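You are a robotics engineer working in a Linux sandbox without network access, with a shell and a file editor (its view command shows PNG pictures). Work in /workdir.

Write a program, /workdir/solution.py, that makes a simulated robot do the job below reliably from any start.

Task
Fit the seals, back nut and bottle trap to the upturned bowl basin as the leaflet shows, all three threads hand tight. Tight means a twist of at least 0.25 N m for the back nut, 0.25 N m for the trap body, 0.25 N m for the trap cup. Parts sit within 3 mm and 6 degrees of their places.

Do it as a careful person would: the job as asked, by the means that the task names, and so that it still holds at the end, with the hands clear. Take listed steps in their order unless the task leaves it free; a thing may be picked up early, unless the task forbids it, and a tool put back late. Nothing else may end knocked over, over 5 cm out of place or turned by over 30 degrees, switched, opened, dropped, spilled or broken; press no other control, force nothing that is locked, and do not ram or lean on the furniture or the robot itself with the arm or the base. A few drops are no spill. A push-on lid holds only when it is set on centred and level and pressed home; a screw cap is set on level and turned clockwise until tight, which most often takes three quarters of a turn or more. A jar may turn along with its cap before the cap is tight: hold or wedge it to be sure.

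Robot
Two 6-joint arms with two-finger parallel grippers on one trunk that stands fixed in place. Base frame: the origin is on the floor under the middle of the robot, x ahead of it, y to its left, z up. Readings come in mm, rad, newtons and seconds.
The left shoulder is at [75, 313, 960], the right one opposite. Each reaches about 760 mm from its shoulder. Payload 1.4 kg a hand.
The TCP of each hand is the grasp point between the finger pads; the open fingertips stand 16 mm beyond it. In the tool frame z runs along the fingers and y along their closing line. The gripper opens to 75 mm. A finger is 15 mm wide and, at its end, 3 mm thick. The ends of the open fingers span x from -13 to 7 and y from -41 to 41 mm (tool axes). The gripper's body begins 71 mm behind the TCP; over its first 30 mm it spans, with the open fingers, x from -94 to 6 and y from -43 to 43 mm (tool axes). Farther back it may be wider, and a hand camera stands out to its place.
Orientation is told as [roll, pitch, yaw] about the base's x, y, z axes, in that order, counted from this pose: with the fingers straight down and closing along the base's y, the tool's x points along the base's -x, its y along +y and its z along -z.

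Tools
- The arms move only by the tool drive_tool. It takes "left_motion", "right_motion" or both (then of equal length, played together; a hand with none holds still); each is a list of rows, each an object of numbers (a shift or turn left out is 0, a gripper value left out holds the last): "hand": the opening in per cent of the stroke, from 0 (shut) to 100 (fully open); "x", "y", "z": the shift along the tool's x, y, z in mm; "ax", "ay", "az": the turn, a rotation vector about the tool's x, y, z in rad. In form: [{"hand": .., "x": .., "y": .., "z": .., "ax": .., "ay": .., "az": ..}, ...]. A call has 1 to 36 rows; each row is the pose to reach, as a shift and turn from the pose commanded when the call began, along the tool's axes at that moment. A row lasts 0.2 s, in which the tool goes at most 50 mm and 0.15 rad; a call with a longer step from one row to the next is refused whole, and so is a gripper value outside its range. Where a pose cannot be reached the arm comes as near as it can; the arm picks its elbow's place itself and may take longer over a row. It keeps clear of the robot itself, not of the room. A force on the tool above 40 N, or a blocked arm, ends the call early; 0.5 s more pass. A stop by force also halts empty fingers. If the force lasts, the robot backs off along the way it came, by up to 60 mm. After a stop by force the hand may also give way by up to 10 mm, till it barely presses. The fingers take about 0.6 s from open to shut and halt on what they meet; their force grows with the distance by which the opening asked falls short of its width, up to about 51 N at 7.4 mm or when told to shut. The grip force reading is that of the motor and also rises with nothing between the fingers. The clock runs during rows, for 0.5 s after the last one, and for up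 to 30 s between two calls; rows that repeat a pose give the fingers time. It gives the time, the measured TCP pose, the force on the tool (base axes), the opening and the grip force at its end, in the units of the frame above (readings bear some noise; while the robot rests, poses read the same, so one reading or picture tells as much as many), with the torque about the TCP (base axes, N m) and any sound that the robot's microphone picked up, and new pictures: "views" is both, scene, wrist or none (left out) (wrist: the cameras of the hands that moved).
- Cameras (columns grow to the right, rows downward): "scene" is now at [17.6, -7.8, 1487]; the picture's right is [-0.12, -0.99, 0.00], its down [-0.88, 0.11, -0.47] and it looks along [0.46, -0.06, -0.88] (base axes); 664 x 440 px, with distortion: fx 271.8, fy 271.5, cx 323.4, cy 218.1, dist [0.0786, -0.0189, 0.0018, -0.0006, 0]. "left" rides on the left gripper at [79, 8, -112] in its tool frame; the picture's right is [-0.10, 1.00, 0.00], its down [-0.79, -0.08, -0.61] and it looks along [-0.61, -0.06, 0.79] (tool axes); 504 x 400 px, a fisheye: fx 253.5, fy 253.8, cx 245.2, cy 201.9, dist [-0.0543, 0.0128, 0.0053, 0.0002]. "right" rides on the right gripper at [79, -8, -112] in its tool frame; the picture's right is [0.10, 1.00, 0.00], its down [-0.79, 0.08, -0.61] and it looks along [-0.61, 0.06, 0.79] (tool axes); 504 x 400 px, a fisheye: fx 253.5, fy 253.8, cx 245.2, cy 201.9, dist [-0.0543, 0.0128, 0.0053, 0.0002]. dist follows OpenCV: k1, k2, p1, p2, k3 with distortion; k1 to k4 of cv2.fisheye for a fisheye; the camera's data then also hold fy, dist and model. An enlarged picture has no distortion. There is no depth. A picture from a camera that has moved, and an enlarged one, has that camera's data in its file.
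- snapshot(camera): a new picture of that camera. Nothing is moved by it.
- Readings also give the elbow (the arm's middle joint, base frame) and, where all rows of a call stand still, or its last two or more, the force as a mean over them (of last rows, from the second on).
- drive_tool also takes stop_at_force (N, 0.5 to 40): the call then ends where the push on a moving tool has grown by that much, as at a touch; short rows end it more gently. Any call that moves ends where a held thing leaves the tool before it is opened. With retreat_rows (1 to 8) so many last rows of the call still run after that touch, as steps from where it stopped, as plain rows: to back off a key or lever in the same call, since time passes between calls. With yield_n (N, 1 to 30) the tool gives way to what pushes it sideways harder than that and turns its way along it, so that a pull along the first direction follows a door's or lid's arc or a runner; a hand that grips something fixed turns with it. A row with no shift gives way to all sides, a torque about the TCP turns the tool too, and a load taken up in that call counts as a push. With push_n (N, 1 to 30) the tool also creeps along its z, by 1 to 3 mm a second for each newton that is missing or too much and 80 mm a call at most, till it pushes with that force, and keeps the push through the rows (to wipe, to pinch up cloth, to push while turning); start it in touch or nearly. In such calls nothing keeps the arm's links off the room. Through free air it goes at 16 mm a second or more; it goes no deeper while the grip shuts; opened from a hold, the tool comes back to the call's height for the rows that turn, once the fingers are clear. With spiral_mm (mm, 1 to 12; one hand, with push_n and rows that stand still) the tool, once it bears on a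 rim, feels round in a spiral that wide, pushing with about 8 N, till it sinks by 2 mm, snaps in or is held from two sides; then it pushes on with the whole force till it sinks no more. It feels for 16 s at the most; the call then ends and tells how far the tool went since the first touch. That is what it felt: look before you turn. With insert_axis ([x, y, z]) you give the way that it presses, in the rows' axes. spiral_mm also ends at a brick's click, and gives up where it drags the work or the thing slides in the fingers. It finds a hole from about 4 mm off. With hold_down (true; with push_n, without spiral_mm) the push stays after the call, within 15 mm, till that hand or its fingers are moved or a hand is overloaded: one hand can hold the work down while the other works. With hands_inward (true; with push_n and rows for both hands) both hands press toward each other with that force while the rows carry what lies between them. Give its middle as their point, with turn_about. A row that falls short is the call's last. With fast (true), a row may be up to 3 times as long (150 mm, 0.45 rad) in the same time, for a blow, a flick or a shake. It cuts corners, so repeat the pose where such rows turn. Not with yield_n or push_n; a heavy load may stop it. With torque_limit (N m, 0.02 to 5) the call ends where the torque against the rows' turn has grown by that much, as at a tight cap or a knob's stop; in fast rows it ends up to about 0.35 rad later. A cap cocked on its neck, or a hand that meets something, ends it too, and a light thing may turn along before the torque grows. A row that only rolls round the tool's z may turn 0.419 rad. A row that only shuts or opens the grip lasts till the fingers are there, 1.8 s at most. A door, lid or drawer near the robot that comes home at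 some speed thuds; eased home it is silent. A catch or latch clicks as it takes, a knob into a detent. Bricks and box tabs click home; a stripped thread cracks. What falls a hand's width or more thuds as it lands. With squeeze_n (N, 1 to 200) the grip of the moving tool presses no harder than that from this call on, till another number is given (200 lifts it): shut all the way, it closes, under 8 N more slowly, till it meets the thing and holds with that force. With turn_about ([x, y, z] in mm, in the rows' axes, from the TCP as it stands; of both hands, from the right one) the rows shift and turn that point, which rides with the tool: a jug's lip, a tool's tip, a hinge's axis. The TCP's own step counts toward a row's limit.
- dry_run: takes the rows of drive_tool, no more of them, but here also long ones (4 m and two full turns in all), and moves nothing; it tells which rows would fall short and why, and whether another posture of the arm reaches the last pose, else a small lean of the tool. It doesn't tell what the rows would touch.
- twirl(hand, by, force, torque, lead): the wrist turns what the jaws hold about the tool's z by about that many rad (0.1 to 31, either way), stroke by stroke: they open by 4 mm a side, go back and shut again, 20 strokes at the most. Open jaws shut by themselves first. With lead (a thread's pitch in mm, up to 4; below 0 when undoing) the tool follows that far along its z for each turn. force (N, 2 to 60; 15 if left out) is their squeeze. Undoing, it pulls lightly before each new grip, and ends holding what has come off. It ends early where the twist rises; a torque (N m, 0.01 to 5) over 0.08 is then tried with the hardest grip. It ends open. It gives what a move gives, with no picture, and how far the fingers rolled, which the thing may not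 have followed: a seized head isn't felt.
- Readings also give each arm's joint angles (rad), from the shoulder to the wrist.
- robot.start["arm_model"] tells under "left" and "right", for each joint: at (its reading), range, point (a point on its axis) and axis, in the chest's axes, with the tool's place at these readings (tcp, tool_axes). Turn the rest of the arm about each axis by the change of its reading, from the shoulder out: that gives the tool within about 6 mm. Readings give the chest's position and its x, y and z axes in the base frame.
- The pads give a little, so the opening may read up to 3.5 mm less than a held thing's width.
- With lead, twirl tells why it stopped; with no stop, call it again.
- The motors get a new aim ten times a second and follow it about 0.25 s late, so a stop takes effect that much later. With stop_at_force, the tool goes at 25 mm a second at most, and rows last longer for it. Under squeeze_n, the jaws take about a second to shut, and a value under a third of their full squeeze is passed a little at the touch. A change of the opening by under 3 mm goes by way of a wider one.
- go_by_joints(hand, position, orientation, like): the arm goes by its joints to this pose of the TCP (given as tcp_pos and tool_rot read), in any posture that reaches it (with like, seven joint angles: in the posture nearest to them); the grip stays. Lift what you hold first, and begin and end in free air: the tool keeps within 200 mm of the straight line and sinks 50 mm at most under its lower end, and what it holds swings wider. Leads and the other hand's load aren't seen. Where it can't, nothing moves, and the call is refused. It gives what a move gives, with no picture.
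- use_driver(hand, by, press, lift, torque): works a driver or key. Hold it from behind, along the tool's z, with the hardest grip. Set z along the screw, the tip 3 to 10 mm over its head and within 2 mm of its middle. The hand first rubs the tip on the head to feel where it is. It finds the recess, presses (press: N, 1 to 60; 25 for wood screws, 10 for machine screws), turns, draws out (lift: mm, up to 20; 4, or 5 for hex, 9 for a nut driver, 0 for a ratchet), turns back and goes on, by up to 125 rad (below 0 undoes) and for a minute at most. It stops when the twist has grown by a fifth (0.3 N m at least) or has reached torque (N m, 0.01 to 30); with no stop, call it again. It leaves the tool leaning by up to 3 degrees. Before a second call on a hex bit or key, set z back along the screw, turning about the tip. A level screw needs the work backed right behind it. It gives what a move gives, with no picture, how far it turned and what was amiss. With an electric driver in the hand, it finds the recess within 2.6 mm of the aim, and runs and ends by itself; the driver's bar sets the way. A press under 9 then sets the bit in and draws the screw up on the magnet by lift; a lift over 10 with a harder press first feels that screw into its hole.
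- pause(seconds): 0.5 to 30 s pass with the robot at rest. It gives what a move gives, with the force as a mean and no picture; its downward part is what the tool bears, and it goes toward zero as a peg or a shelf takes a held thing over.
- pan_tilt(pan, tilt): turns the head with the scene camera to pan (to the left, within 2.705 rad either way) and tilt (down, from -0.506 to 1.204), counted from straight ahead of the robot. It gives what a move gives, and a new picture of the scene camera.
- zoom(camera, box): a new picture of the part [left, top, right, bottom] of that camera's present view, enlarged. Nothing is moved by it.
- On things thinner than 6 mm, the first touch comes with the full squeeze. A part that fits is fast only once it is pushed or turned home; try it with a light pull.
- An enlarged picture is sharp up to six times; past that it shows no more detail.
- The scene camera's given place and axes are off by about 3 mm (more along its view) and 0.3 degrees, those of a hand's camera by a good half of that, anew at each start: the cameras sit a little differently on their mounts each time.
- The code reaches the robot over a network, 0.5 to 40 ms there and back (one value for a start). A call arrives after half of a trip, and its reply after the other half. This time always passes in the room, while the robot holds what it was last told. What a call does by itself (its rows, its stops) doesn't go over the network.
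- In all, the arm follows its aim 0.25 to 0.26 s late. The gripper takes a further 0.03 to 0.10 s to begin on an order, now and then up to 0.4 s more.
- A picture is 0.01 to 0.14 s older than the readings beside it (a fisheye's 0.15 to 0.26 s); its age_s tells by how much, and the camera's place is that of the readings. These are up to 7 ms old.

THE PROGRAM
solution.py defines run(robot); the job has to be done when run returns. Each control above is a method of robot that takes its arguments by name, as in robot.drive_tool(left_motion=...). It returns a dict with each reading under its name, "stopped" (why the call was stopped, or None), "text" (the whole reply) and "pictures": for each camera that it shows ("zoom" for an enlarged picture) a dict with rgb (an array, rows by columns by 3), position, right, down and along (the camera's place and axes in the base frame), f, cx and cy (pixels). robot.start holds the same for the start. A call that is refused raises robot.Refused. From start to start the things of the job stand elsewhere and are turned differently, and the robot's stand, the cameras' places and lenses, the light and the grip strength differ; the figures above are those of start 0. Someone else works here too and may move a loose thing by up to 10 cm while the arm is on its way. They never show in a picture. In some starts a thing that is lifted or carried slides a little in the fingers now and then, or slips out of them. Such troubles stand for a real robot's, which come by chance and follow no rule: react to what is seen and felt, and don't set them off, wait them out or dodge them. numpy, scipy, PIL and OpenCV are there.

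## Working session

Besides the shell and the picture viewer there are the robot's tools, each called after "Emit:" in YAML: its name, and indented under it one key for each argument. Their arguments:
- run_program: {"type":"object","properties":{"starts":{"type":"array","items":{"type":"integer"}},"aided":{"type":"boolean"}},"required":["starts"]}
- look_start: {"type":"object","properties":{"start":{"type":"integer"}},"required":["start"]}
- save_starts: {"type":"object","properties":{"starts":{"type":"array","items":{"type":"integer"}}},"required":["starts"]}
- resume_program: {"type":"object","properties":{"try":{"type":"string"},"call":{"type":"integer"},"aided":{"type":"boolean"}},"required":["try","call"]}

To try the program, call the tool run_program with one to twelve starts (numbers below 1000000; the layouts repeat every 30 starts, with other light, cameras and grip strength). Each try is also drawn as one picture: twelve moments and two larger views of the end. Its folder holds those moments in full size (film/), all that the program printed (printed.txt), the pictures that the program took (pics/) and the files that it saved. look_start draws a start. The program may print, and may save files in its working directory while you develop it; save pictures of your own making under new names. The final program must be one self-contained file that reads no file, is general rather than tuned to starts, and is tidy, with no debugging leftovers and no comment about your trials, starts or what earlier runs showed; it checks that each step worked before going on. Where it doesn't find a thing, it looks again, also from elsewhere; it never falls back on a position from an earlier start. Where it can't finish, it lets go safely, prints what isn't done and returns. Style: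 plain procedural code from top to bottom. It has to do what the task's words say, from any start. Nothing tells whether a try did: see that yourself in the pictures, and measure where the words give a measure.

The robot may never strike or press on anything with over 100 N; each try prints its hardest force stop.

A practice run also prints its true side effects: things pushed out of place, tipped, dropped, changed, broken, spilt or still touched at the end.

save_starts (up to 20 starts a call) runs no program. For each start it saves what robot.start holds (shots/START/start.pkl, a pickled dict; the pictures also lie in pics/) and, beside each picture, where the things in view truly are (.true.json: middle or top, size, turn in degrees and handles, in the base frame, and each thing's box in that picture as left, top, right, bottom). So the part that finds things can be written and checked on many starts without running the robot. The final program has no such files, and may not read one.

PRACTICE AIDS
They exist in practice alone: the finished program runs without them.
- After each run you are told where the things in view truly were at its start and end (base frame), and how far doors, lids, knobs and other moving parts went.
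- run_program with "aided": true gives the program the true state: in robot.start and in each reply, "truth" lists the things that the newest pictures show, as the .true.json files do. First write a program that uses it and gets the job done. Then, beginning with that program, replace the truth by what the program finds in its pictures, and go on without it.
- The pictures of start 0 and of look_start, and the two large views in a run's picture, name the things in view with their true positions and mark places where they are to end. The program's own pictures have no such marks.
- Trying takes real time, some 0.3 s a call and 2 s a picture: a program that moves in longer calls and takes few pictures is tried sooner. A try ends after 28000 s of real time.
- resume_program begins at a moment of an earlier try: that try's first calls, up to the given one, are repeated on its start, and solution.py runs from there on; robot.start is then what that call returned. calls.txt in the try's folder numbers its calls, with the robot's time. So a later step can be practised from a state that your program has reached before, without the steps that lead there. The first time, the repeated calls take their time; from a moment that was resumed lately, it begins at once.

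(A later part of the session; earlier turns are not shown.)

```bash
cd /workdir; ls; ls dev runs; wc -l dev/*.py; cat dev/p1_geom.py dev/p2_shapes.py
```

```text
dev
pics
runs
shots
solution.py
start0
dev:
an.py
base0.py
base1.py
cal1.py
cal2.py
cal_0.pkl
cal_18.pkl
dims.py
kin.py
kin0.py
lib.py
meas.py
p1_geom.py
p2_shapes.py
p3_vision.py
p4_arm.py
reach.py
vis0.py

runs:
003_start1
004_start1
005_start1
006_start1
006_start31
006_start61
007_start0
007_start17
007_start18
007_start20
007_start23
007_start29
007_start3
007_start7
   22 dev/an.py
   40 dev/base0.py
   31 dev/base1.py
   15 dev/cal1.py
   34 dev/cal2.py
   65 dev/dims.py
   33 dev/kin.py
   20 dev/kin0.py
   10 dev/lib.py
   70 dev/meas.py
   74 dev/p1_geom.py
   80 dev/p2_shapes.py
  235 dev/p3_vision.py
   49 dev/p4_arm.py
   23 dev/reach.py
   30 dev/vis0.py
  831 total
"""Fit the seals, back nut and bottle trap to the waste of an upturned basin.

Lengths are in mm and angles in rad. A pose is a 4x4 matrix; the origin of a part is the
middle of its underside as it is fitted, and its z runs up its axis.
"""
import math

import cv2
import numpy as np
from scipy.spatial.transform import Rotation

DEG = math.pi / 180
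UP = np.array([0.0, 0.0, 1.0])


# ---------------------------------------------------------------- poses

def turn(x=0.0, y=0.0, z=0.0):
    return cv2.Rodrigues(np.array([x, y, z], float))[0]


def turn_vector(rotation):
    return Rotation.from_matrix(rotation).as_rotvec()


def frame(position=(0, 0, 0), rotation=np.eye(3)):
    pose = np.eye(4)
    pose[:3, :3], pose[:3, 3] = rotation, position
    return pose


def inverse(pose):
    return frame(-pose[:3, :3].T @ pose[:3, 3], pose[:3, :3].T)


def apply(pose, points):
    return np.asarray(points, float) @ pose[:3, :3].T + pose[:3, 3]


def nudged(pose, step):
    """The pose shifted by step[:3] and turned about its own origin by step[3:], in base axes."""
    return frame(pose[:3, 3] + step[:3], turn(*step[3:]) @ pose[:3, :3])


def raised(pose, height):
    return frame((0, 0, height)) @ pose


def gap(start, end):
    """The step that nudges start to end."""
    return np.r_[end[:3, 3] - start[:3, 3], turn_vector(end[:3, :3] @ start[:3, :3].T)]


def length(vectors):
    return np.linalg.norm(vectors, axis=-1)


def unit(vectors):
    return vectors / (length(vectors)[..., None] + 1e-9)


def lean(pose):
    return math.acos(min(1.0, max(-1.0, pose[2, 2])))


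def heading(pose):
    """The bearing of a pose about the vertical, taken from its y axis."""
    return math.atan2(-pose[0, 1], pose[1, 1])


def wrapped(angle, period=2 * math.pi):
    return (angle + period / 2) % period - period / 2


# ---------------------------------------------------------------- shapes

# Mixes of log red, green and blue that are higher on a part than on whatever lies behind it.
TINTS = {"plain": (0, 0, 0), "black": (-0.3, -0.3, -0.3), "blue": (-1, 0, 1), "red": (1, -1, 0),
         "green": (-1, 1, 0), "brass": (0.5, 0.5, -1), "white": (0.6, -0.2, 0.3)}

# A finger from root to tip: tool z, tool x of its sloping back, thickness.
FINGER = np.array([(-62, -60, 27), (-10, -18, 7), (16, -6, 3)], float)


def lathe(tint, outline, flats=0.0):
    """A turned shape from its half section, listed anticlockwise.

    Each corner is (radius, height, weight of its circle, weight of the flank that follows);
    a circle of negative weight lies on a rounded face and shows only as an outline.
    With flats, the outside is cut to a hexagon of that half width.
    """
    outline = np.array(outline, float)
    corners = outline[:, :2]
    runs = np.roll(corners, -1, 0) - corners
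    normals = unit(runs[:, ::-1] * [1, -1])
    creases, flanks = [np.zeros((0, 13))], [np.zeros((0, 5))]
    for index, (r, z, circle, flank) in enumerate(outline):
        if circle:
            angles = np.linspace(0, 2 * math.pi, int(min(r, 45) * 3), endpoint=False)
            out = np.c_[np.cos(angles), np.sin(angles), 0 * angles]
            faces = [out * normal[0] + UP * normal[1] for normal in normals[[index - 1, index]]]
            creases.append(np.c_[out * r + UP * z, np.cross(UP, out), faces[0], faces[1], 0 * angles + circle])
        if flank:
            count = max(1, round(length(runs[index]) / 2))
            spots = corners[index] + runs[index] * (np.arange(count)[:, None] + 0.5) / count
            flanks.append(np.c_[spots, np.tile([*normals[index], flank], (count, 1))])
    height = corners[:, 1].max()
    for angle in np.arange(6 if flats else 0) * 60 * DEG:
        out, along = turn(z=angle)[:, 0], turn(z=angle)[:, 1]
        for share in np.linspace(-0.5, 0.5, 13):
            for z, face in ((0, -UP), (height, UP)):
                creases.append([np.r_[(out + along * share) * flats + UP * z, along, out, face, 1]])
        for z in np.linspace(0, height, 7)[1:-1]:
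            corner = (out + along * 0.566) * flats + UP * z
            creases.append([np.r_[corner, UP, out, turn(z=angle + 60 * DEG)[:, 0], 1]])
    section = np.zeros((int(height * 5) + 6, int(corners[:, 0].max() * 5) + 4), np.uint8)
    cv2.fillPoly(section, [np.round(corners * 5 + [0, 2]).astype(np.int32)], 1)
    section = cv2.erode(section, np.ones((5, 5), np.uint8)) > 0
    creases = np.vstack(creases)
    return {"tint": tint, "flats": flats, "height": height, "radius": corners[:, 0].max(), "section": section,
            "creases": np.split(creases[:, :12], 4, axis=1) + [creases[:, 12]], "flanks": np.vstack(flanks)}


def ring(tint, inner, outer, height):
    return lathe(tint, [(inner, 0, 1, 0), (outer, 0, 1, 1), (outer, height, 1, 0), (inner, height, 1, 0)])


DOME = np.array([(118.0, 0.0), (117.0, 7.8), (115.4, 15.4), (112.9, 22.8), (109.3, 29.7), (105.1, 36.2),
                 (100.2, 42.1), (94.6, 47.4), (88.1, 51.7), (80.9, 55.0), (73.3, 57.3), (66.0, 59.0),
                 (59.2, 60.4), (52.9, 61.6), (47.0, 62.7), (41.2, 63.5)])
BOSS_TOP, TAIL_TOP = 74.0, 114.0
BASIN = [
    (lathe("white", [(0, 0, 0, 0)] + [(r, z, -1, 0.4) for r, z in DOME] + [(0, 64, 0, 0)]), frame()),
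    (lathe("plain", [(0, 0, 0, 0), (43.4, 0, 0.6, 0), (43.4, 9.3, 1, 0), (0, 9.3, 0, 0)]), frame(UP * 64.7)),
    (lathe("brass", [(16.35, 0, 0, 0), (20.85, 0, 1, 1), (20.85, 38.8, 0.5, 0), (19.6, 40, 1, 0),
                     (17.35, 40, 0, 0), (16.35, 39, 1, 0)]), frame(UP * BOSS_TOP))]

SHAPES = {
    "thick seal": lathe("black", [(21.4, 0, 1, 0), (28.5, 0, 1, 1), (28.5, 8.25, 1, 0), (22.4, 8.25, -1, 0),
                                  (21.4, 7.25, 1, 0)]),
    "slip washer": ring("blue", 21.75, 28.5, 3.75),
    "back nut": lathe("brass", [(21.4, 0, 1, 0), (29.4, 0, 0, 0), (29.4, 11.4, 0, 0), (21.4, 11.4, 1, 0)], 25.5),
    "stepped washer": lathe("red", [(12.05, 0, 1, 0), (15.95, 0, 1, 1), (15.95, 7, 0, 0), (20.5, 7, 1, 1),
                                    (20.5, 11, 1, 0), (12.05, 11, 1, 0)]),
    "trap body": lathe("plain", [(21, 0, 0, 0), (27.5, 0, 1, 1), (27.5, 49.3, 1, 0), (23, 49.8, 0, 1),
                                 (23, 64.8, -1, 0), (21.6, 66.2, 1, 0), (16.65, 66.2, 1, 0), (15.15, 64.7, 1, 0),
                                 (15.15, 20, 0, 0), (21, 20, 0, 0)]),
    "dip tube": ring("plain", 12.1, 14.5, 62),
    "cup seal": ring("green", 23.5, 27.5, 3.25),
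    "trap cup": lathe("plain", [(24, 0, 0, 0), (28.7, 0, 1, 1), (28.5, 47.5, 0, 0), (28.3, 48.8, -1, 0),
                                (27.1, 51, -1, 0), (24.9, 52.3, -1, 0), (0, 52.5, 0, 0), (0, 50, 0, 0),
                                (24, 50, 0, 0)])}
```

```bash
cd /workdir; cat dev/p3_vision.py dev/p4_arm.py
```

```text
# ---------------------------------------------------------------- seeing a known shape

def camera_pose(picture):
    axes = np.array([picture["right"], picture["down"], picture["along"]], float).T
    return frame(picture["position"], Rotation.from_matrix(axes).as_matrix())


def project(picture, points):
    """Pixels of points; the small distortion of a wide picture is left out."""
    local = apply(inverse(camera_pose(picture)), points)
    across = length(local[..., :2])[..., None] + 1e-9
    if picture.get("model") == "fisheye":
        spread = np.arctan2(across, local[..., 2:]) / across
    else:
        spread = 1 / np.maximum(local[..., 2:], 1.0)
    return local[..., :2] * spread * picture["f"] + [picture["cx"], picture["cy"]]


def in_solid(shape, local):
    """Whether points, given in a shape's own axes, lie in its material."""
    if "opening" in shape:
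        x, y, z = local[..., 0], abs(local[..., 1]) - shape["opening"] / 2, local[..., 2]
        back = np.interp(z, FINGER[:, 0], FINGER[:, 1])
        thick = np.interp(z, FINGER[:, 0], FINGER[:, 2])
        finger = (z < 18) & (x < 9.5) & (x > back - 3) & (y > -2) & (y < thick + 2.5)
        return finger | ((z < -58) & (x < 8) & (y < 30))
    section = shape["section"]
    row = np.clip((local[..., 2] * 5 + 2).astype(int), 0, section.shape[0] - 1)
    column = np.minimum((np.hypot(local[..., 0], local[..., 1]) * 5).astype(int), section.shape[1] - 1)
    inside = section[row, column]
    if shape["flats"]:
        for angle in (0, 60 * DEG, 120 * DEG):
            reach = abs(local[..., 0] * math.cos(angle) + local[..., 1] * math.sin(angle))
            inside = inside & (reach < shape["flats"] - 0.3)
    return inside


def blocked(things, points, directions):
    """Whether the ray from each point runs into one of the things (pairs of shape and pose)."""
    steps = np.r_[np.arange(0.8, 30, 1.2), np.arange(30, 130, 3.0)]
    rays = points[:, None] + directions[:, None] * steps[:, None]
    hit = np.zeros(len(points), bool)
    for shape, pose in things:
        hit |= in_solid(shape, apply(inverse(pose), rays)).any(1)
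    return hit


def shape_edges(shape, eye):
    """Points on the edges of a shape seen from eye: place, tangent, outward side, weight.

    The outward side is zero on a crease, where both faces are turned to the eye.
    """
    points, tangents, first, second, weights = shape["creases"]
    sight = eye - points
    first_seen, second_seen = (first * sight).sum(1) > 0, (second * sight).sum(1) > 0
    outward = (first + second) * (first_seen != second_seen)[:, None]
    seen = np.where(weights > 0, first_seen | second_seen, first_seen != second_seen)
    rows = [np.c_[points, tangents, outward, abs(weights)][seen]]
    r, z, normal_r, normal_z, weight = shape["flanks"].T
    cosine = (r * normal_r - normal_z * (eye[2] - z)) / (normal_r * math.hypot(eye[0], eye[1]) + 1e-9)
    for side in (-1, 1):
        angle = math.atan2(eye[1], eye[0]) + side * np.arccos(np.clip(cosine, -1, 1))
        points = np.c_[r * np.cos(angle), r * np.sin(angle), z]
        normals = np.c_[normal_r * np.cos(angle), normal_r * np.sin(angle), normal_z]
        rows.append(np.c_[points, unit(np.cross(normals, eye - points)), normals, weight][abs(cosine) < 1])
    return np.vstack(rows)


def contour(picture, group, pose, blockers=()):
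    """The visible edges of a rigid group (pairs of shape and placing), in the group's axes.

    Where a coloured shape stands against another colour, its edge carries that tint.
    """
    eye = np.array(picture["position"], float)
    things = [(shape, pose @ placing) for shape, placing in group] + list(blockers)
    height, width = picture["rgb"].shape[:2]
    rows = []
    for shape, placing in group:
        place = pose @ placing
        edges = shape_edges(shape, apply(inverse(place), eye))
        points = apply(place, edges[:, :3])
        pixels = project(picture, points)
        keep = ((pixels > 4) & (pixels < [width - 5, height - 5])).all(1)
        keep[keep] = ~blocked(things, points[keep], unit(eye - points[keep]))
        edges, points = edges[keep], points[keep]
        alike = [thing for thing in things if thing[0]["tint"] == shape["tint"]]
        tinted = edges[:, 6:9].any(1) & ~blocked(alike, points, unit(points - eye))
        weights = edges[:, 9] * np.where(tinted | (shape["tint"] == "plain"), 1.0, 0.4)
        tint = np.where(tinted, list(TINTS).index(shape["tint"]), 0)
        axes = placing[:3, :3].T
        rows.append(np.c_[apply(placing, edges[:, :3]), edges[:, 3:6] @ axes, edges[:, 6:9] @ axes, weights, tint])
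    return np.vstack(rows)


def edge_pixels(picture, edges, pose):
    """Pixels of the edges and their normals in the picture, pointing out of the shape."""
    points = apply(pose, edges[:, :3])
    tangents, outward = edges[:, 3:6] @ pose[:3, :3].T, edges[:, 6:9] @ pose[:3, :3].T
    across = unit(np.cross(tangents, points - picture["position"]))
    across *= np.where((across * outward).sum(1) < 0, -1, 1)[:, None]
    pixels, ahead, aside = project(picture, np.array([points, points + 0.1 * tangents, points + 0.1 * across]))
    normals = unit((ahead - pixels)[:, ::-1] * [1, -1])
    return pixels, normals * np.where((normals * (aside - pixels)).sum(1) < 0, -1, 1)[:, None]


def edge_fields(rgb, blur, tints):
    """For each tint, a field whose product with an edge's key is near 1 on such an edge."""
    colour = np.log(cv2.GaussianBlur(rgb.astype(np.float32), (0, 0), blur) + 15)
    slope = np.stack([cv2.Sobel(colour, -1, 1, 0), cv2.Sobel(colour, -1, 0, 1)], -1) * np.float32(blur / 3.2)
    fields = np.zeros((len(TINTS),) + rgb.shape[:2] + (2,), np.float32)
    for index, mix in enumerate(TINTS.values()):
        if index in tints and index:
            rise = np.einsum("yxcd,c->yxd", slope, np.float32(mix))
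            fields[index] = -rise / np.sqrt((rise ** 2).sum(2, keepdims=True) + 0.07 ** 2)
        elif index in tints:
            boosted = 2.5 * slope - 1.5 * slope.mean(2, keepdims=True)
            gx, gy = boosted[..., 0], boosted[..., 1]
            power = (gx ** 2 + gy ** 2).mean(2) + 0.05 ** 2
            fields[0] = np.stack([(gx ** 2 - gy ** 2).mean(2), 2 * (gx * gy).mean(2)], -1) / power[..., None]
    return fields


def edge_keys(edges, normals):
    x, y = normals[..., 0], normals[..., 1]
    doubled = np.stack([x * x - y * y, 2 * x * y], -1)
    return np.where(edges[:, 10:] > 0, normals, doubled) * edges[:, 9:10] / edges[:, 9].sum()


def search(picture, edges, pose, spread, slant, spin):
    """The likeliest poses on a grid of shifts, distances, leans and spins around a guess."""
    camera = camera_pose(picture)
    middle = apply(pose, edges[:, :3].mean(0))
    sight = middle - camera[:3, 3]
    per_mm = picture["f"] / (sight @ camera[:3, 2])
    shrink = min(1.0, 1.25 / per_mm)
    small = cv2.resize(picture["rgb"], None, fx=shrink, fy=shrink, interpolation=cv2.INTER_AREA)
    reach = int(spread * per_mm * shrink) + 1
    edges = edges[::len(edges) // 160 + 1]
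    fields = edge_fields(small, 1.0, set(edges[:, 10]))
    fields = np.pad(fields, ((0, 0), (reach, reach), (reach, reach), (0, 0)))
    windows = np.lib.stride_tricks.sliding_window_view(fields, (2 * reach + 1,) * 2, axis=(1, 2))
    shifts = np.arange(-reach, reach + 1)
    remoteness = (shifts[:, None] ** 2 + shifts ** 2) / reach ** 2
    count = round(spread / (0.03 * length(sight)))
    leans = [(0, 0)]
    if slant > 1.5 * DEG:
        for size in np.linspace(0, slant, int(slant / (4 * DEG)) + 2)[1:]:
            around = np.linspace(0, 2 * math.pi, 7 + 6 * int(size / (5 * DEG)))[:-1]
            leans += [(size * math.cos(a), size * math.sin(a)) for a in around]
    found = []
    for depth in np.linspace(-spread, spread, 2 * count + 1) if count else [0]:
        for lean_x, lean_y in leans:
            for angle in np.arange(-(spin // (7.5 * DEG)), spin // (7.5 * DEG) + 1) * 7.5 * DEG:
                rotation = turn(lean_x, lean_y) @ pose[:3, :3] @ turn(z=angle)
                trial = frame(middle + depth * unit(sight) - rotation @ edges[:, :3].mean(0), rotation)
                pixels, normals = edge_pixels(picture, edges, trial)
                u, v = np.clip((pixels + 0.5) * shrink, 0, np.array(small.shape[1::-1]) - 1).astype(int).T
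                keys = edge_keys(edges, normals).astype(np.float32)
                scores = np.tensordot(keys, windows[edges[:, 10].astype(int), v, u], 2) - 0.03 * remoteness
                row, column = np.unravel_index(scores.argmax(), scores.shape)
                scale = (1 + depth / length(sight)) / (per_mm * shrink)
                trial[:3, 3] += camera[:3, :2] @ [shifts[column], shifts[row]] * scale
                found.append((scores.max(), trial))
    found.sort(key=lambda entry: -entry[0])
    best = []
    for _, trial in found:
        if len(best) < 5 and all(length(gap(trial, other) * [1, 1, 1, 50, 50, 50]) > 4.5 for other in best):
            best.append(trial)
    return best


def measure_edges(smooth, edges, pixels, normals, window):
    """How far along its normal each edge lies in the picture, and how clear it is (0 to 1)."""
    offsets = np.arange(-window - 1.5, window + 1.6, 0.5)
    along = normals[:, ::-1] * [1, -1]
    profile = 0
    for aside in (-1.5, 0, 1.5):
        spots = ((pixels + aside * along)[:, None] + normals[:, None] * offsets[:, None]).astype(np.float32)
        profile = profile + cv2.remap(smooth, spots, None, cv2.INTER_CUBIC, borderMode=cv2.BORDER_REPLICATE) / 3
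    profile = np.maximum(profile, 0) + 15
    change = (profile[:, 4:] - profile[:, :-4]) / profile.mean((1, 2))[:, None, None]
    offsets = offsets[2:-2]
    strength = length(2 * change - change.mean(2, keepdims=True))
    mixes = np.array(list(TINTS.values()), float)[edges[:, 10].astype(int)]
    fall = np.einsum("noc,nc->no", np.log(profile[:, :-4] / profile[:, 4:]), mixes)
    clarity = np.where(edges[:, 10:] > 0, np.clip(fall / (abs(fall) + 0.05), 0, 1), strength / (strength + 0.05))
    peak = (strength[:, 1:-1] >= strength[:, :-2]) & (strength[:, 1:-1] > strength[:, 2:])
    merit = peak * (clarity ** 2)[:, 1:-1] * np.exp(-0.7 * (offsets[1:-1] / window) ** 2)
    rows, best = np.arange(len(edges)), merit.argmax(1) + 1
    before, top, after = strength[rows, best - 1], strength[rows, best], strength[rows, best + 1]
    fine = np.clip(0.25 * (after - before) / (2 * top - before - after + 1e-9), -0.25, 0.25)
    return offsets[best] + fine, clarity[rows, best] * (merit.max(1) > 0)


def refine(picture, group, pose, guess, doubt, blockers):
    """Pull a pose onto the picture's edges; doubt is how far each of its six terms may leave guess."""
    smooth = cv2.GaussianBlur(picture["rgb"].astype(np.float32), (0, 0), 0.8)
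    per_mm = picture["f"] / length(pose[:3, 3] - picture["position"])
    deltas = np.diag([0.1, 0.1, 0.1, 0.002, 0.002, 0.002])
    for stage, window in enumerate((2.5, 1.8, 1.3, 1.0, 0.8, 0.6, 0.5, 0.4)):
        window = max(1.5, window * per_mm)
        if stage in (0, 4):
            edges = contour(picture, group, pose, blockers)
        if len(edges) < 25:
            return pose, 0.0, np.zeros((6, 6))
        pixels, normals = edge_pixels(picture, edges, pose)
        offsets, clarity = measure_edges(smooth, edges, pixels, normals, window)
        moved = project(picture, np.array([apply(nudged(pose, delta), edges[:, :3]) for delta in deltas]))
        slopes = ((moved - pixels) * normals).sum(2).T / deltas.diagonal()
        step = np.zeros(6)
        for _ in range(4):
            misses = offsets - slopes @ step
            weights = edges[:, 9] * clarity / (1 + (misses / (0.3 * window)) ** 2)
            firmness = slopes.T @ (slopes * weights[:, None]) / 4
            pull = slopes.T @ (weights * offsets) / 4 + gap(pose, guess) / doubt ** 2
            step = np.linalg.solve(firmness + np.diag(doubt ** -2), pull)
        pose = nudged(pose, step)
    hits = np.minimum(1, clarity / 0.6) / (1 + (misses / max(0.8, 0.25 * per_mm)) ** 4)
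    return pose, np.average(hits, weights=edges[:, 9]), firmness


def locate(picture, group, guess, spread, slant, blockers=(), spin=0.0):
    """Find a group within spread (mm), slant and spin (rad) of a guess.

    Gives its pose, the share of its edges that the picture bears out, and the firmness
    (inverse covariance) of the pose.
    """
    edges = contour(picture, group, guess, blockers)
    if len(edges) < 25:
        return guess, 0.0, np.zeros((6, 6))
    doubt = np.array([spread, spread, spread, slant, slant, max(spin, 0.02)])
    trials = search(picture, edges, guess, spread, slant, spin)
    return max((refine(picture, group, trial, guess, doubt, blockers) for trial in trials), key=lambda fit: fit[1])


# ---------------------------------------------------------------- the arms

ARM_FOOT = {"left": np.array([60.0, 300.0, 960.0]), "right": np.array([60.0, -300.0, 960.0])}
SHOULDER, UPPER_ARM, FOREARM, WRIST, HAND = 20.0, 264.0, np.array([245.0, 0, 60]), 74.0, np.array([44.0, 0, 166.3])
JOINT_LOW = np.array([-2.58, -1.53, 0.03, -1.53, 0.03, -2.05])
JOINT_HIGH = np.array([2.58, 2.05, 3.05, 1.53, 3.10, 2.05])
FINGERS_DOWN = np.diag([-1.0, 1.0, -1.0])
LINK_MASS = np.array([0.0, 1.2, 0.9, 0.45, 0.35, 0.75])


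def chain(hand, joints):
    """The tool's pose, and a point and an axis for each of the six joints."""
    a = turn(z=joints[0])
    b = a @ turn(y=joints[1])
    c = b @ turn(y=joints[2] - math.pi / 2)
    d = c @ turn(y=joints[3] - math.pi / 2)
    tool = d @ turn(x=math.pi / 2 - joints[4]) @ turn(z=-joints[5]) @ FINGERS_DOWN
    points = np.cumsum([ARM_FOOT[hand], a[:, 0] * SHOULDER, b[:, 2] * UPPER_ARM, c @ FOREARM,
                        -d[:, 2] * WRIST, np.zeros(3)], 0)
    axes = np.array([UP, a[:, 1], a[:, 1], a[:, 1], -d[:, 0], tool[:, 2]])
    return frame(points[5] + tool @ HAND, tool), points, axes


def joints_for(hand, pose):
    """Joint angles for a tool pose, and the room (mm) left to the arm's reach and joint limits."""
    wrist = apply(pose, -HAND) - ARM_FOOT[hand]
    base = math.atan2(wrist[1], wrist[0])
    rest = turn(z=-base) @ pose[:3, :3] @ FINGERS_DOWN
    pitch = math.atan2(rest[0, 2], rest[2, 2])
    out = math.hypot(wrist[0], wrist[1]) + WRIST * math.sin(pitch) - SHOULDER
    up = wrist[2] + WRIST * math.cos(pitch)
    lower = length(FOREARM)
    room = UPPER_ARM + lower - math.hypot(out, up)
    span = min(max(math.hypot(out, up), 20), UPPER_ARM + lower - 0.01)
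    shoulder = math.atan2(out, up) - math.acos((UPPER_ARM ** 2 + span ** 2 - lower ** 2) / (2 * UPPER_ARM * span))
    elbow = (math.pi + math.atan2(FOREARM[2], FOREARM[0])
             - math.acos((UPPER_ARM ** 2 + lower ** 2 - span ** 2) / (2 * UPPER_ARM * lower)))
    joints = np.array([base, shoulder, elbow, pitch - shoulder - elbow + math.pi,
                       math.acos(min(1.0, max(-1.0, -rest[1, 2]))), -math.atan2(rest[1, 0], rest[1, 1])])
    return joints, min(room, 100 * min((joints - JOINT_LOW).min(), (JOINT_HIGH - joints).min()))


def weight_torques(tool, points, axes):
    """The torque (N m) that the links' weight puts on each joint."""
    middles = np.vstack([(points[:5] + points[1:]) / 2, apply(tool, (-38, 0, -95))])
    levers = np.triu(np.ones((6, 6)))[:, :, None] * (middles - points[:, None])
    return (np.cross(np.einsum("jkc,k->jc", levers, LINK_MASS), -UP * 0.00981) * axes).sum(1)
```

```bash
cd /workdir; cat dev/lib.py dev/an.py dev/base0.py dev/base1.py; cat solution.py | tail -120
```

```text
import os,sys,time,pickle
for f in ['p1_geom','p2_shapes','p3_vision','p4_arm','p5_survey','p6_plan','p7_job']:
    if os.path.exists(f'/workdir/dev/{f}.py'): exec(compile(open(f'/workdir/dev/{f}.py').read(),f,'exec'))
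from an import load,zooms,sheet,jq
np.set_printoptions(precision=2,suppress=True,linewidth=200)
def draw(pic,group,pose,blockers=(),im=None,s=1,col=None):
    e=contour(pic,group,pose,blockers); u,n=edge_pixels(pic,e,pose)
    if im is None: im=cv2.resize(pic['rgb'],None,fx=s,fy=s,interpolation=cv2.INTER_CUBIC)
    for p,t in zip(u,e[:,10]): cv2.circle(im,tuple(int(round(v)) for v in (p+.5)*s-.5),1,col or ((255,0,255) if t else (0,255,255)),-1)
    return im
import pickle, numpy as np, sys, glob, cv2
from PIL import Image
from kin import *
from scipy.spatial.transform import Rotation as Rot
np.set_printoptions(precision=2,suppress=True,linewidth=200)
def load(n):
    f=glob.glob(f'/workdir/runs/{int(n):03d}_*/log.pkl')[0]
    return pickle.load(open(f,'rb'))
def sheet(ims,out,c=3,scale=1):
    w=max(i.shape[1] for i in ims);h=max(i.shape[0] for i in ims)
    S=np.zeros((h*((len(ims)+c-1)//c),w*c,3),np.uint8)
    for k,i in enumerate(ims): S[h*(k//c):h*(k//c)+i.shape[0],w*(k%c):w*(k%c)+i.shape[1]]=i
    if scale!=1: S=cv2.resize(S,None,fx=scale,fy=scale,interpolation=cv2.INTER_AREA)
    Image.fromarray(S).save('/workdir/pics/'+out)
def jq(r,h):
    q=np.delete(np.array(r[h+'_joint angles']),2)
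    if h=='left': q=q*[-1,1,1,1,-1,-1]+[0,0,0,0,np.pi,0]
    return q
def load(n,s=None):
    f=glob.glob(f'/workdir/runs/{int(n):03d}_start{"*" if s is None else s}/log.pkl')[0]
    return pickle.load(open(f,'rb'))
def zooms(L,tag=None): return [r['pictures']['zoom'] for n,k,r,x in L if n=='zoom' and (tag is None or x['tag']==tag)]
import numpy as np, math, cv2, pickle, time
from scipy.spatial.transform import Rotation as Rot
np.set_printoptions(precision=1,suppress=True,linewidth=200)
def rz(a): c,s=math.cos(a),math.sin(a); return np.array([[c,-s,0],[s,c,0],[0,0,1.]])
def ry(a): c,s=math.cos(a),math.sin(a); return np.array([[c,0,s],[0,1,0],[-s,0,c]])
def rx(a): c,s=math.cos(a),math.sin(a); return np.array([[1,0,0],[0,c,-s],[0,s,c]])
D=np.diag([-1.,1,-1])
rad=math.radians
def toolR(az,tilt): return rz(az)@ry(-tilt)@D
def rv(R): return Rot.from_matrix(R).as_rotvec()
def vr(v): return Rot.from_rotvec(v).as_matrix()
LOG=[]
class Rec:
    def __init__(s,robot): s.r=robot; s.start=robot.start; s.Refused=robot.Refused; s.tag=None; LOG.append(('start',{},robot.start,None))
    def __getattr__(s,n):
        f=getattr(s.r,n)
        def g(**k):
            t=time.time()
            r=f(**k); LOG.append((n,k,r,dict(tag=s.tag,cmd={h:(CMD[h][0].copy(),CMD[h][1].copy()) for h in CMD},wall=time.time()-t))); return r
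        return g
def dump(): pickle.dump(LOG,open('log.pkl','wb'))
CMD={}
def pose(r,h): return np.array(r[h+'_tcp_pos']),Rot.from_euler('xyz',r[h+'_tool_rot']).as_matrix()@D
def goj(robot,h,p,R):
    CMD[h]=(np.array(p,float),R)
    return robot.go_by_joints(hand=h,position=[float(x) for x in p],orientation=[float(x) for x in Rot.from_matrix(R@D).as_euler('xyz')])
def move(robot,h,p,R,step=30,astep=0.12,grip=None,hold=1,**kw):
    p0,R0=CMD[h]; p=np.array(p,float)
    d=R0.T@(p-p0); w=rv(R0.T@R)
    n=max(1,int(np.ceil(max(np.linalg.norm(d)/step,np.linalg.norm(w)/astep))))
    rows=[]
    for i in list(range(1,n+1))+[n]*hold:
        row=dict(zip(['x','y','z','ax','ay','az'],[float(x) for x in np.r_[d,w]*i/n]))
        if grip is not None: row['hand']=grip
        rows.append(row)
    CMD[h]=(p,R)
    return robot.drive_tool(**{h+'_motion':rows},**kw)
def show(r,h,tag=''):
    p,R=pose(r,h); pc,Rc=CMD[h]
    print(tag,'t',r['t'],'cmd',pc,'err',p-pc,'rot err deg',np.degrees(rv(R@Rc.T)),'F',r[h+'_force'],'T',r[h+'_ft_torque'],'w',r[h+'_gripper_width'],r[h+'_finger_force'],r['stopped'])
BASE={'left':np.array([60.,300.,960.]),'right':np.array([60.,-300.,960.])}
L1=264.;L2=math.hypot(245,60);A2=math.atan2(60,245)
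def ik(hand,p,R):
    w=p-44.*R[:,0]-166.3*R[:,2]-BASE[hand]
    q1=math.atan2(w[1],w[0]); r=math.hypot(w[0],w[1])
    M=rz(-q1)@R@D
    b=-math.asin(np.clip(M[1,2],-1,1)); a=math.atan2(M[0,2],M[2,2]); c=math.atan2(M[1,0],M[1,1])
    x=r+74*math.sin(a)-20; z=w[2]+74*math.cos(a)
    d=math.hypot(x,z); marg=L1+L2-d
    d=min(d,L1+L2-1e-6); d=max(d,13)
    inner=math.acos((L1*L1+L2*L2-d*d)/(2*L1*L2))
    el=math.atan2(z,x)+math.acos((L1*L1+d*d-L2*L2)/(2*L1*d))
    q2=math.pi/2-el; q3=inner-A2
    return np.array([q1,q2,math.pi-q3,a-q2+q3,math.pi/2-b,-c]),marg
def fk(hand,q):
    R=rz(q[0]); p=BASE[hand]+R@[20,0,0]
    R=R@ry(q[1]); p=p+R@[0,0,264.]
    R=R@ry(q[2]-math.pi/2); p=p+R@[245.,0,60]
    R=R@ry(q[3]-math.pi/2); p=p+R@[0,0,-74.]
    R=R@rx(math.pi/2-q[4])@rz(-q[5])@D
    return p+R@[44.,0,166.3],R
def jq(r,h):
    q=np.delete(np.array(r[h+'_joint angles']),2)
    if h=='left': q=q*[-1,1,1,1,-1,-1]+[0,0,0,0,np.pi,0]
    return q
def sendq(robot,h,qs,**kw):
    p0,R0=CMD[h]; rows=[]
    for q in qs:
        p,R=fk(h,q); rows.append(dict(zip(['x','y','z','ax','ay','az'],[float(x) for x in np.r_[R0.T@(p-p0),rv(R0.T@R)]])))
    CMD[h]=(p,R)
    return robot.drive_tool(**{h+'_motion':rows},**kw)
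    p0,R0=CMD[h]; p=np.array(p,float)
    d=R0.T@(p-p0); w=rv(R0.T@R)
    n=max(1,int(np.ceil(max(np.linalg.norm(d)/step,np.linalg.norm(w)/astep))))
    rows=[]
    for i in list(range(1,n+1))+[n]*hold:
        row=dict(zip(['x','y','z','ax','ay','az'],[float(x) for x in np.r_[d,w]*i/n]))
        if grip is not None: row['hand']=grip
        rows.append(row)
    CMD[h]=(p,R)
    return robot.drive_tool(**{h+'_motion':rows},**kw)
def show(r,h,tag=''):
    p,R=pose(r,h); pc,Rc=CMD[h]
    print(tag,'t',r['t'],'cmd',pc,'err',p-pc,'rot err deg',np.degrees(rv(R@Rc.T)),'F',r[h+'_force'],'T',r[h+'_ft_torque'],'w',r[h+'_gripper_width'],r[h+'_finger_force'],r['stopped'])
BASE={'left':np.array([60.,300.,960.]),'right':np.array([60.,-300.,960.])}
L1=264.;L2=math.hypot(245,60);A2=math.atan2(60,245)
def ik(hand,p,R):
    w=p-44.*R[:,0]-166.3*R[:,2]-BASE[hand]
    q1=math.atan2(w[1],w[0]); r=math.hypot(w[0],w[1])
    M=rz(-q1)@R@D
    b=-math.asin(np.clip(M[1,2],-1,1)); a=math.atan2(M[0,2],M[2,2]); c=math.atan2(M[1,0],M[1,1])
    x=r+74*math.sin(a)-20; z=w[2]+74*math.cos(a)
    d=math.hypot(x,z); marg=L1+L2-d
    d=min(d,L1+L2-1e-6); d=max(d,13)
    inner=math.acos((L1*L1+L2*L2-d*d)/(2*L1*L2))
    el=math.atan2(z,x)+math.acos((L1*L1+d*d-L2*L2)/(2*L1*d))
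    q2=math.pi/2-el; q3=inner-A2
    return np.array([q1,q2,math.pi-q3,a-q2+q3,math.pi/2-b,-c]),marg
def fk(hand,q):
    R=rz(q[0]); p=BASE[hand]+R@[20,0,0]
    R=R@ry(q[1]); p=p+R@[0,0,264.]
    R=R@ry(q[2]-math.pi/2); p=p+R@[245.,0,60]
    R=R@ry(q[3]-math.pi/2); p=p+R@[0,0,-74.]
    R=R@rx(math.pi/2-q[4])@rz(-q[5])@D
    return p+R@[44.,0,166.3],R
def jq(r,h):
    q=np.delete(np.array(r[h+'_joint angles']),2)
    if h=='left': q=q*[-1,1,1,1,-1,-1]+[0,0,0,0,np.pi,0]
    return q
def sendq(robot,h,qs,**kw):
    p0,R0=CMD[h]; rows=[]
    for q in qs:
        p,R=fk(h,q); rows.append(dict(zip(['x','y','z','ax','ay','az'],[float(x) for x in np.r_[R0.T@(p-p0),rv(R0.T@R)]])))
    CMD[h]=(p,R)
    return robot.drive_tool(**{h+'_motion':rows},**kw)
def camR(c):
    R=np.array([c['right'],c['down'],c['along']],float).T
    u,s,v=np.linalg.svd(R); return u@v
def proj(c,P):
    q=(np.atleast_2d(P)-c['position'])@camR(c)
    x,y=q[:,0]/q[:,2],q[:,1]/q[:,2]
    m=c.get('model')
    if m=='fisheye':
        r=np.hypot(q[:,0],q[:,1])+1e-9; th=np.arctan2(r,q[:,2]); k=c['dist']; t2=th*th
        s=th*(1+t2*(k[0]+t2*(k[1]+t2*(k[2]+t2*k[3]))))/r; x,y=q[:,0]*s,q[:,1]*s
    elif m=='radial':
        k=c['dist']; r2=x*x+y*y; g=1+r2*(k[0]+r2*(k[1]+r2*k[4]))
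        x,y=x*g+2*k[2]*x*y+k[3]*(r2+2*x*x),y*g+k[2]*(r2+2*y*y)+2*k[3]*x*y
    return np.c_[c['f']*x+c['cx'],c.get('fy',c['f'])*y+c['cy']]
LO=np.array([-2.583,-1.536,0.035,-1.536,0.035,-2.059]);HI=np.array([3.019,2.059,3.054,1.536,3.107,2.059])
def ok(h,p,R,m=6):
    q,marg=ik(h,np.array(p,float),R)
    return marg>m and (q>LO+0.05).all() and (q<HI-0.05).all()
def run(robot):
    robot=Rec(robot)
    try: main(robot)
    finally: dump()
def zoomat(robot,camera,cam,P,rad_mm):
    u=proj(cam,P)[0]; d=np.linalg.norm(P-cam['position']); w=rad_mm/d*cam['f']
    H,W=cam['rgb'].shape[:2]
    return robot.zoom(camera=camera,box=[float(max(0,u[0]-w)),float(max(0,u[1]-w)),float(min(W,u[0]+w)),float(min(H,u[1]+w))])
def jmove(robot,h,p,R,**kw):
    q0=ik(h,*CMD[h])[0]; q1=ik(h,np.array(p,float),R)[0]
    for n in range(1,34):
        qs=[q0+(q1-q0)*i/n for i in range(n+1)]; F=[fk(h,q) for q in qs]
        if all(np.linalg.norm(a[0]-b[0])<40 and np.linalg.norm(rv(a[1].T@b[1]))<0.14 for a,b in zip(F,F[1:])): break
    return sendq(robot,h,qs[1:]+[q1,q1],**kw)
def main(robot):
    T={}
    def upd(r):
        for t in r.get('truth',[]): T[t['name']]=np.array(t['centre'])
    upd(robot.start)
    for h in ['left','right']: CMD[h]=pose(robot.start,h)
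    park={'left':[230,500,990],'right':[230,-500,990]}
    for h in park: goj(robot,h,park[h],toolR(rad(30 if h=='left' else -30),0))
    robot.tag='scene'
    r=robot.pan_tilt(pan=-0.1,tilt=1.0); upd(r); cam=r['pictures']['scene']
    for y in (-420,-70,280):
        robot.tag='tile'; upd(zoomat(robot,'scene',cam,np.array([510,y,740.]),215))
    robot.tag='all'; upd(robot.zoom(camera='scene',box=[140,100,510,340]))
    rng=np.random.default_rng(int(robot.start['left_tcp_pos'][0]*10))
    if 'bowl basin' not in T:
        print('no basin'); return
    B=np.r_[T['bowl basin'][:2],839.]
    robot.tag='bowl basin'; zoomat(robot,'scene',cam,B-[0,0,70],135)
    def look(h,n,p,R,c,rr):
        robot.tag='go'
        r=jmove(robot,h,p,R)
        robot.tag=n
        p,R=pose(r,h); s=1 if h=='left' else -1
        c0=robot.start['pictures'][h]; p0,R0=pose(robot.start,h); M=R@R0.T
        cam=dict(c0,position=p+M@(c0['position']-p0),right=M@c0['right'],down=M@c0['down'],along=M@c0['along'])
        upd(zoomat(robot,h,cam,c,rr))
    for h in ('right','left'):
        C=[]
        for i in range(400):
            az,t,dz=rng.uniform(-120,120),rng.uniform(-15,58),rng.uniform(45,75)
            if ok(h,B+[0,0,dz],toolR(rad(az),rad(t))) and abs(az-(20 if h=='right' else -35))<85: C.append((az,t,dz))
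        C=sorted(C[:14 if h=='right' else 8])
        if C: jmove(robot,h,[330,-250 if h=='right' else 250,950],toolR(0,rad(20)))
        for az,t,dz in C: look(h,'bowl basin',B+[0,0,dz],toolR(rad(az),rad(t)),B-[0,0,25],75)
        if C: jmove(robot,h,[330,-250 if h=='right' else 250,950],toolR(0,rad(20)))
        for n in (['trap body','trap body','dip tube','trap cup'] if h=='right' else ['cup seal','stepped washer','slip washer','thick seal','back nut']):
            if n not in T: continue
            top=T[n]+[0,0,T[n][2]-725 if h=='right' else 0]
            for i in range(400):
                az,t=rng.uniform(-45,45),rng.uniform(0,50)
                R=toolR(rad(az),rad(t)); p=top+[0,0,60]-R[:,2]*10
                if ok(h,p,R) and (p+R@[86,0,-122])[2]>(830 if h=='right' else 790): look(h,n,p,R,T[n],60); break
        p,R=CMD[h]; jmove(robot,h,[330,-400 if h=='right' else 300,950],toolR(0,rad(20)))
        jmove(robot,h,park[h],toolR(rad(30 if h=='left' else -30),0))
```

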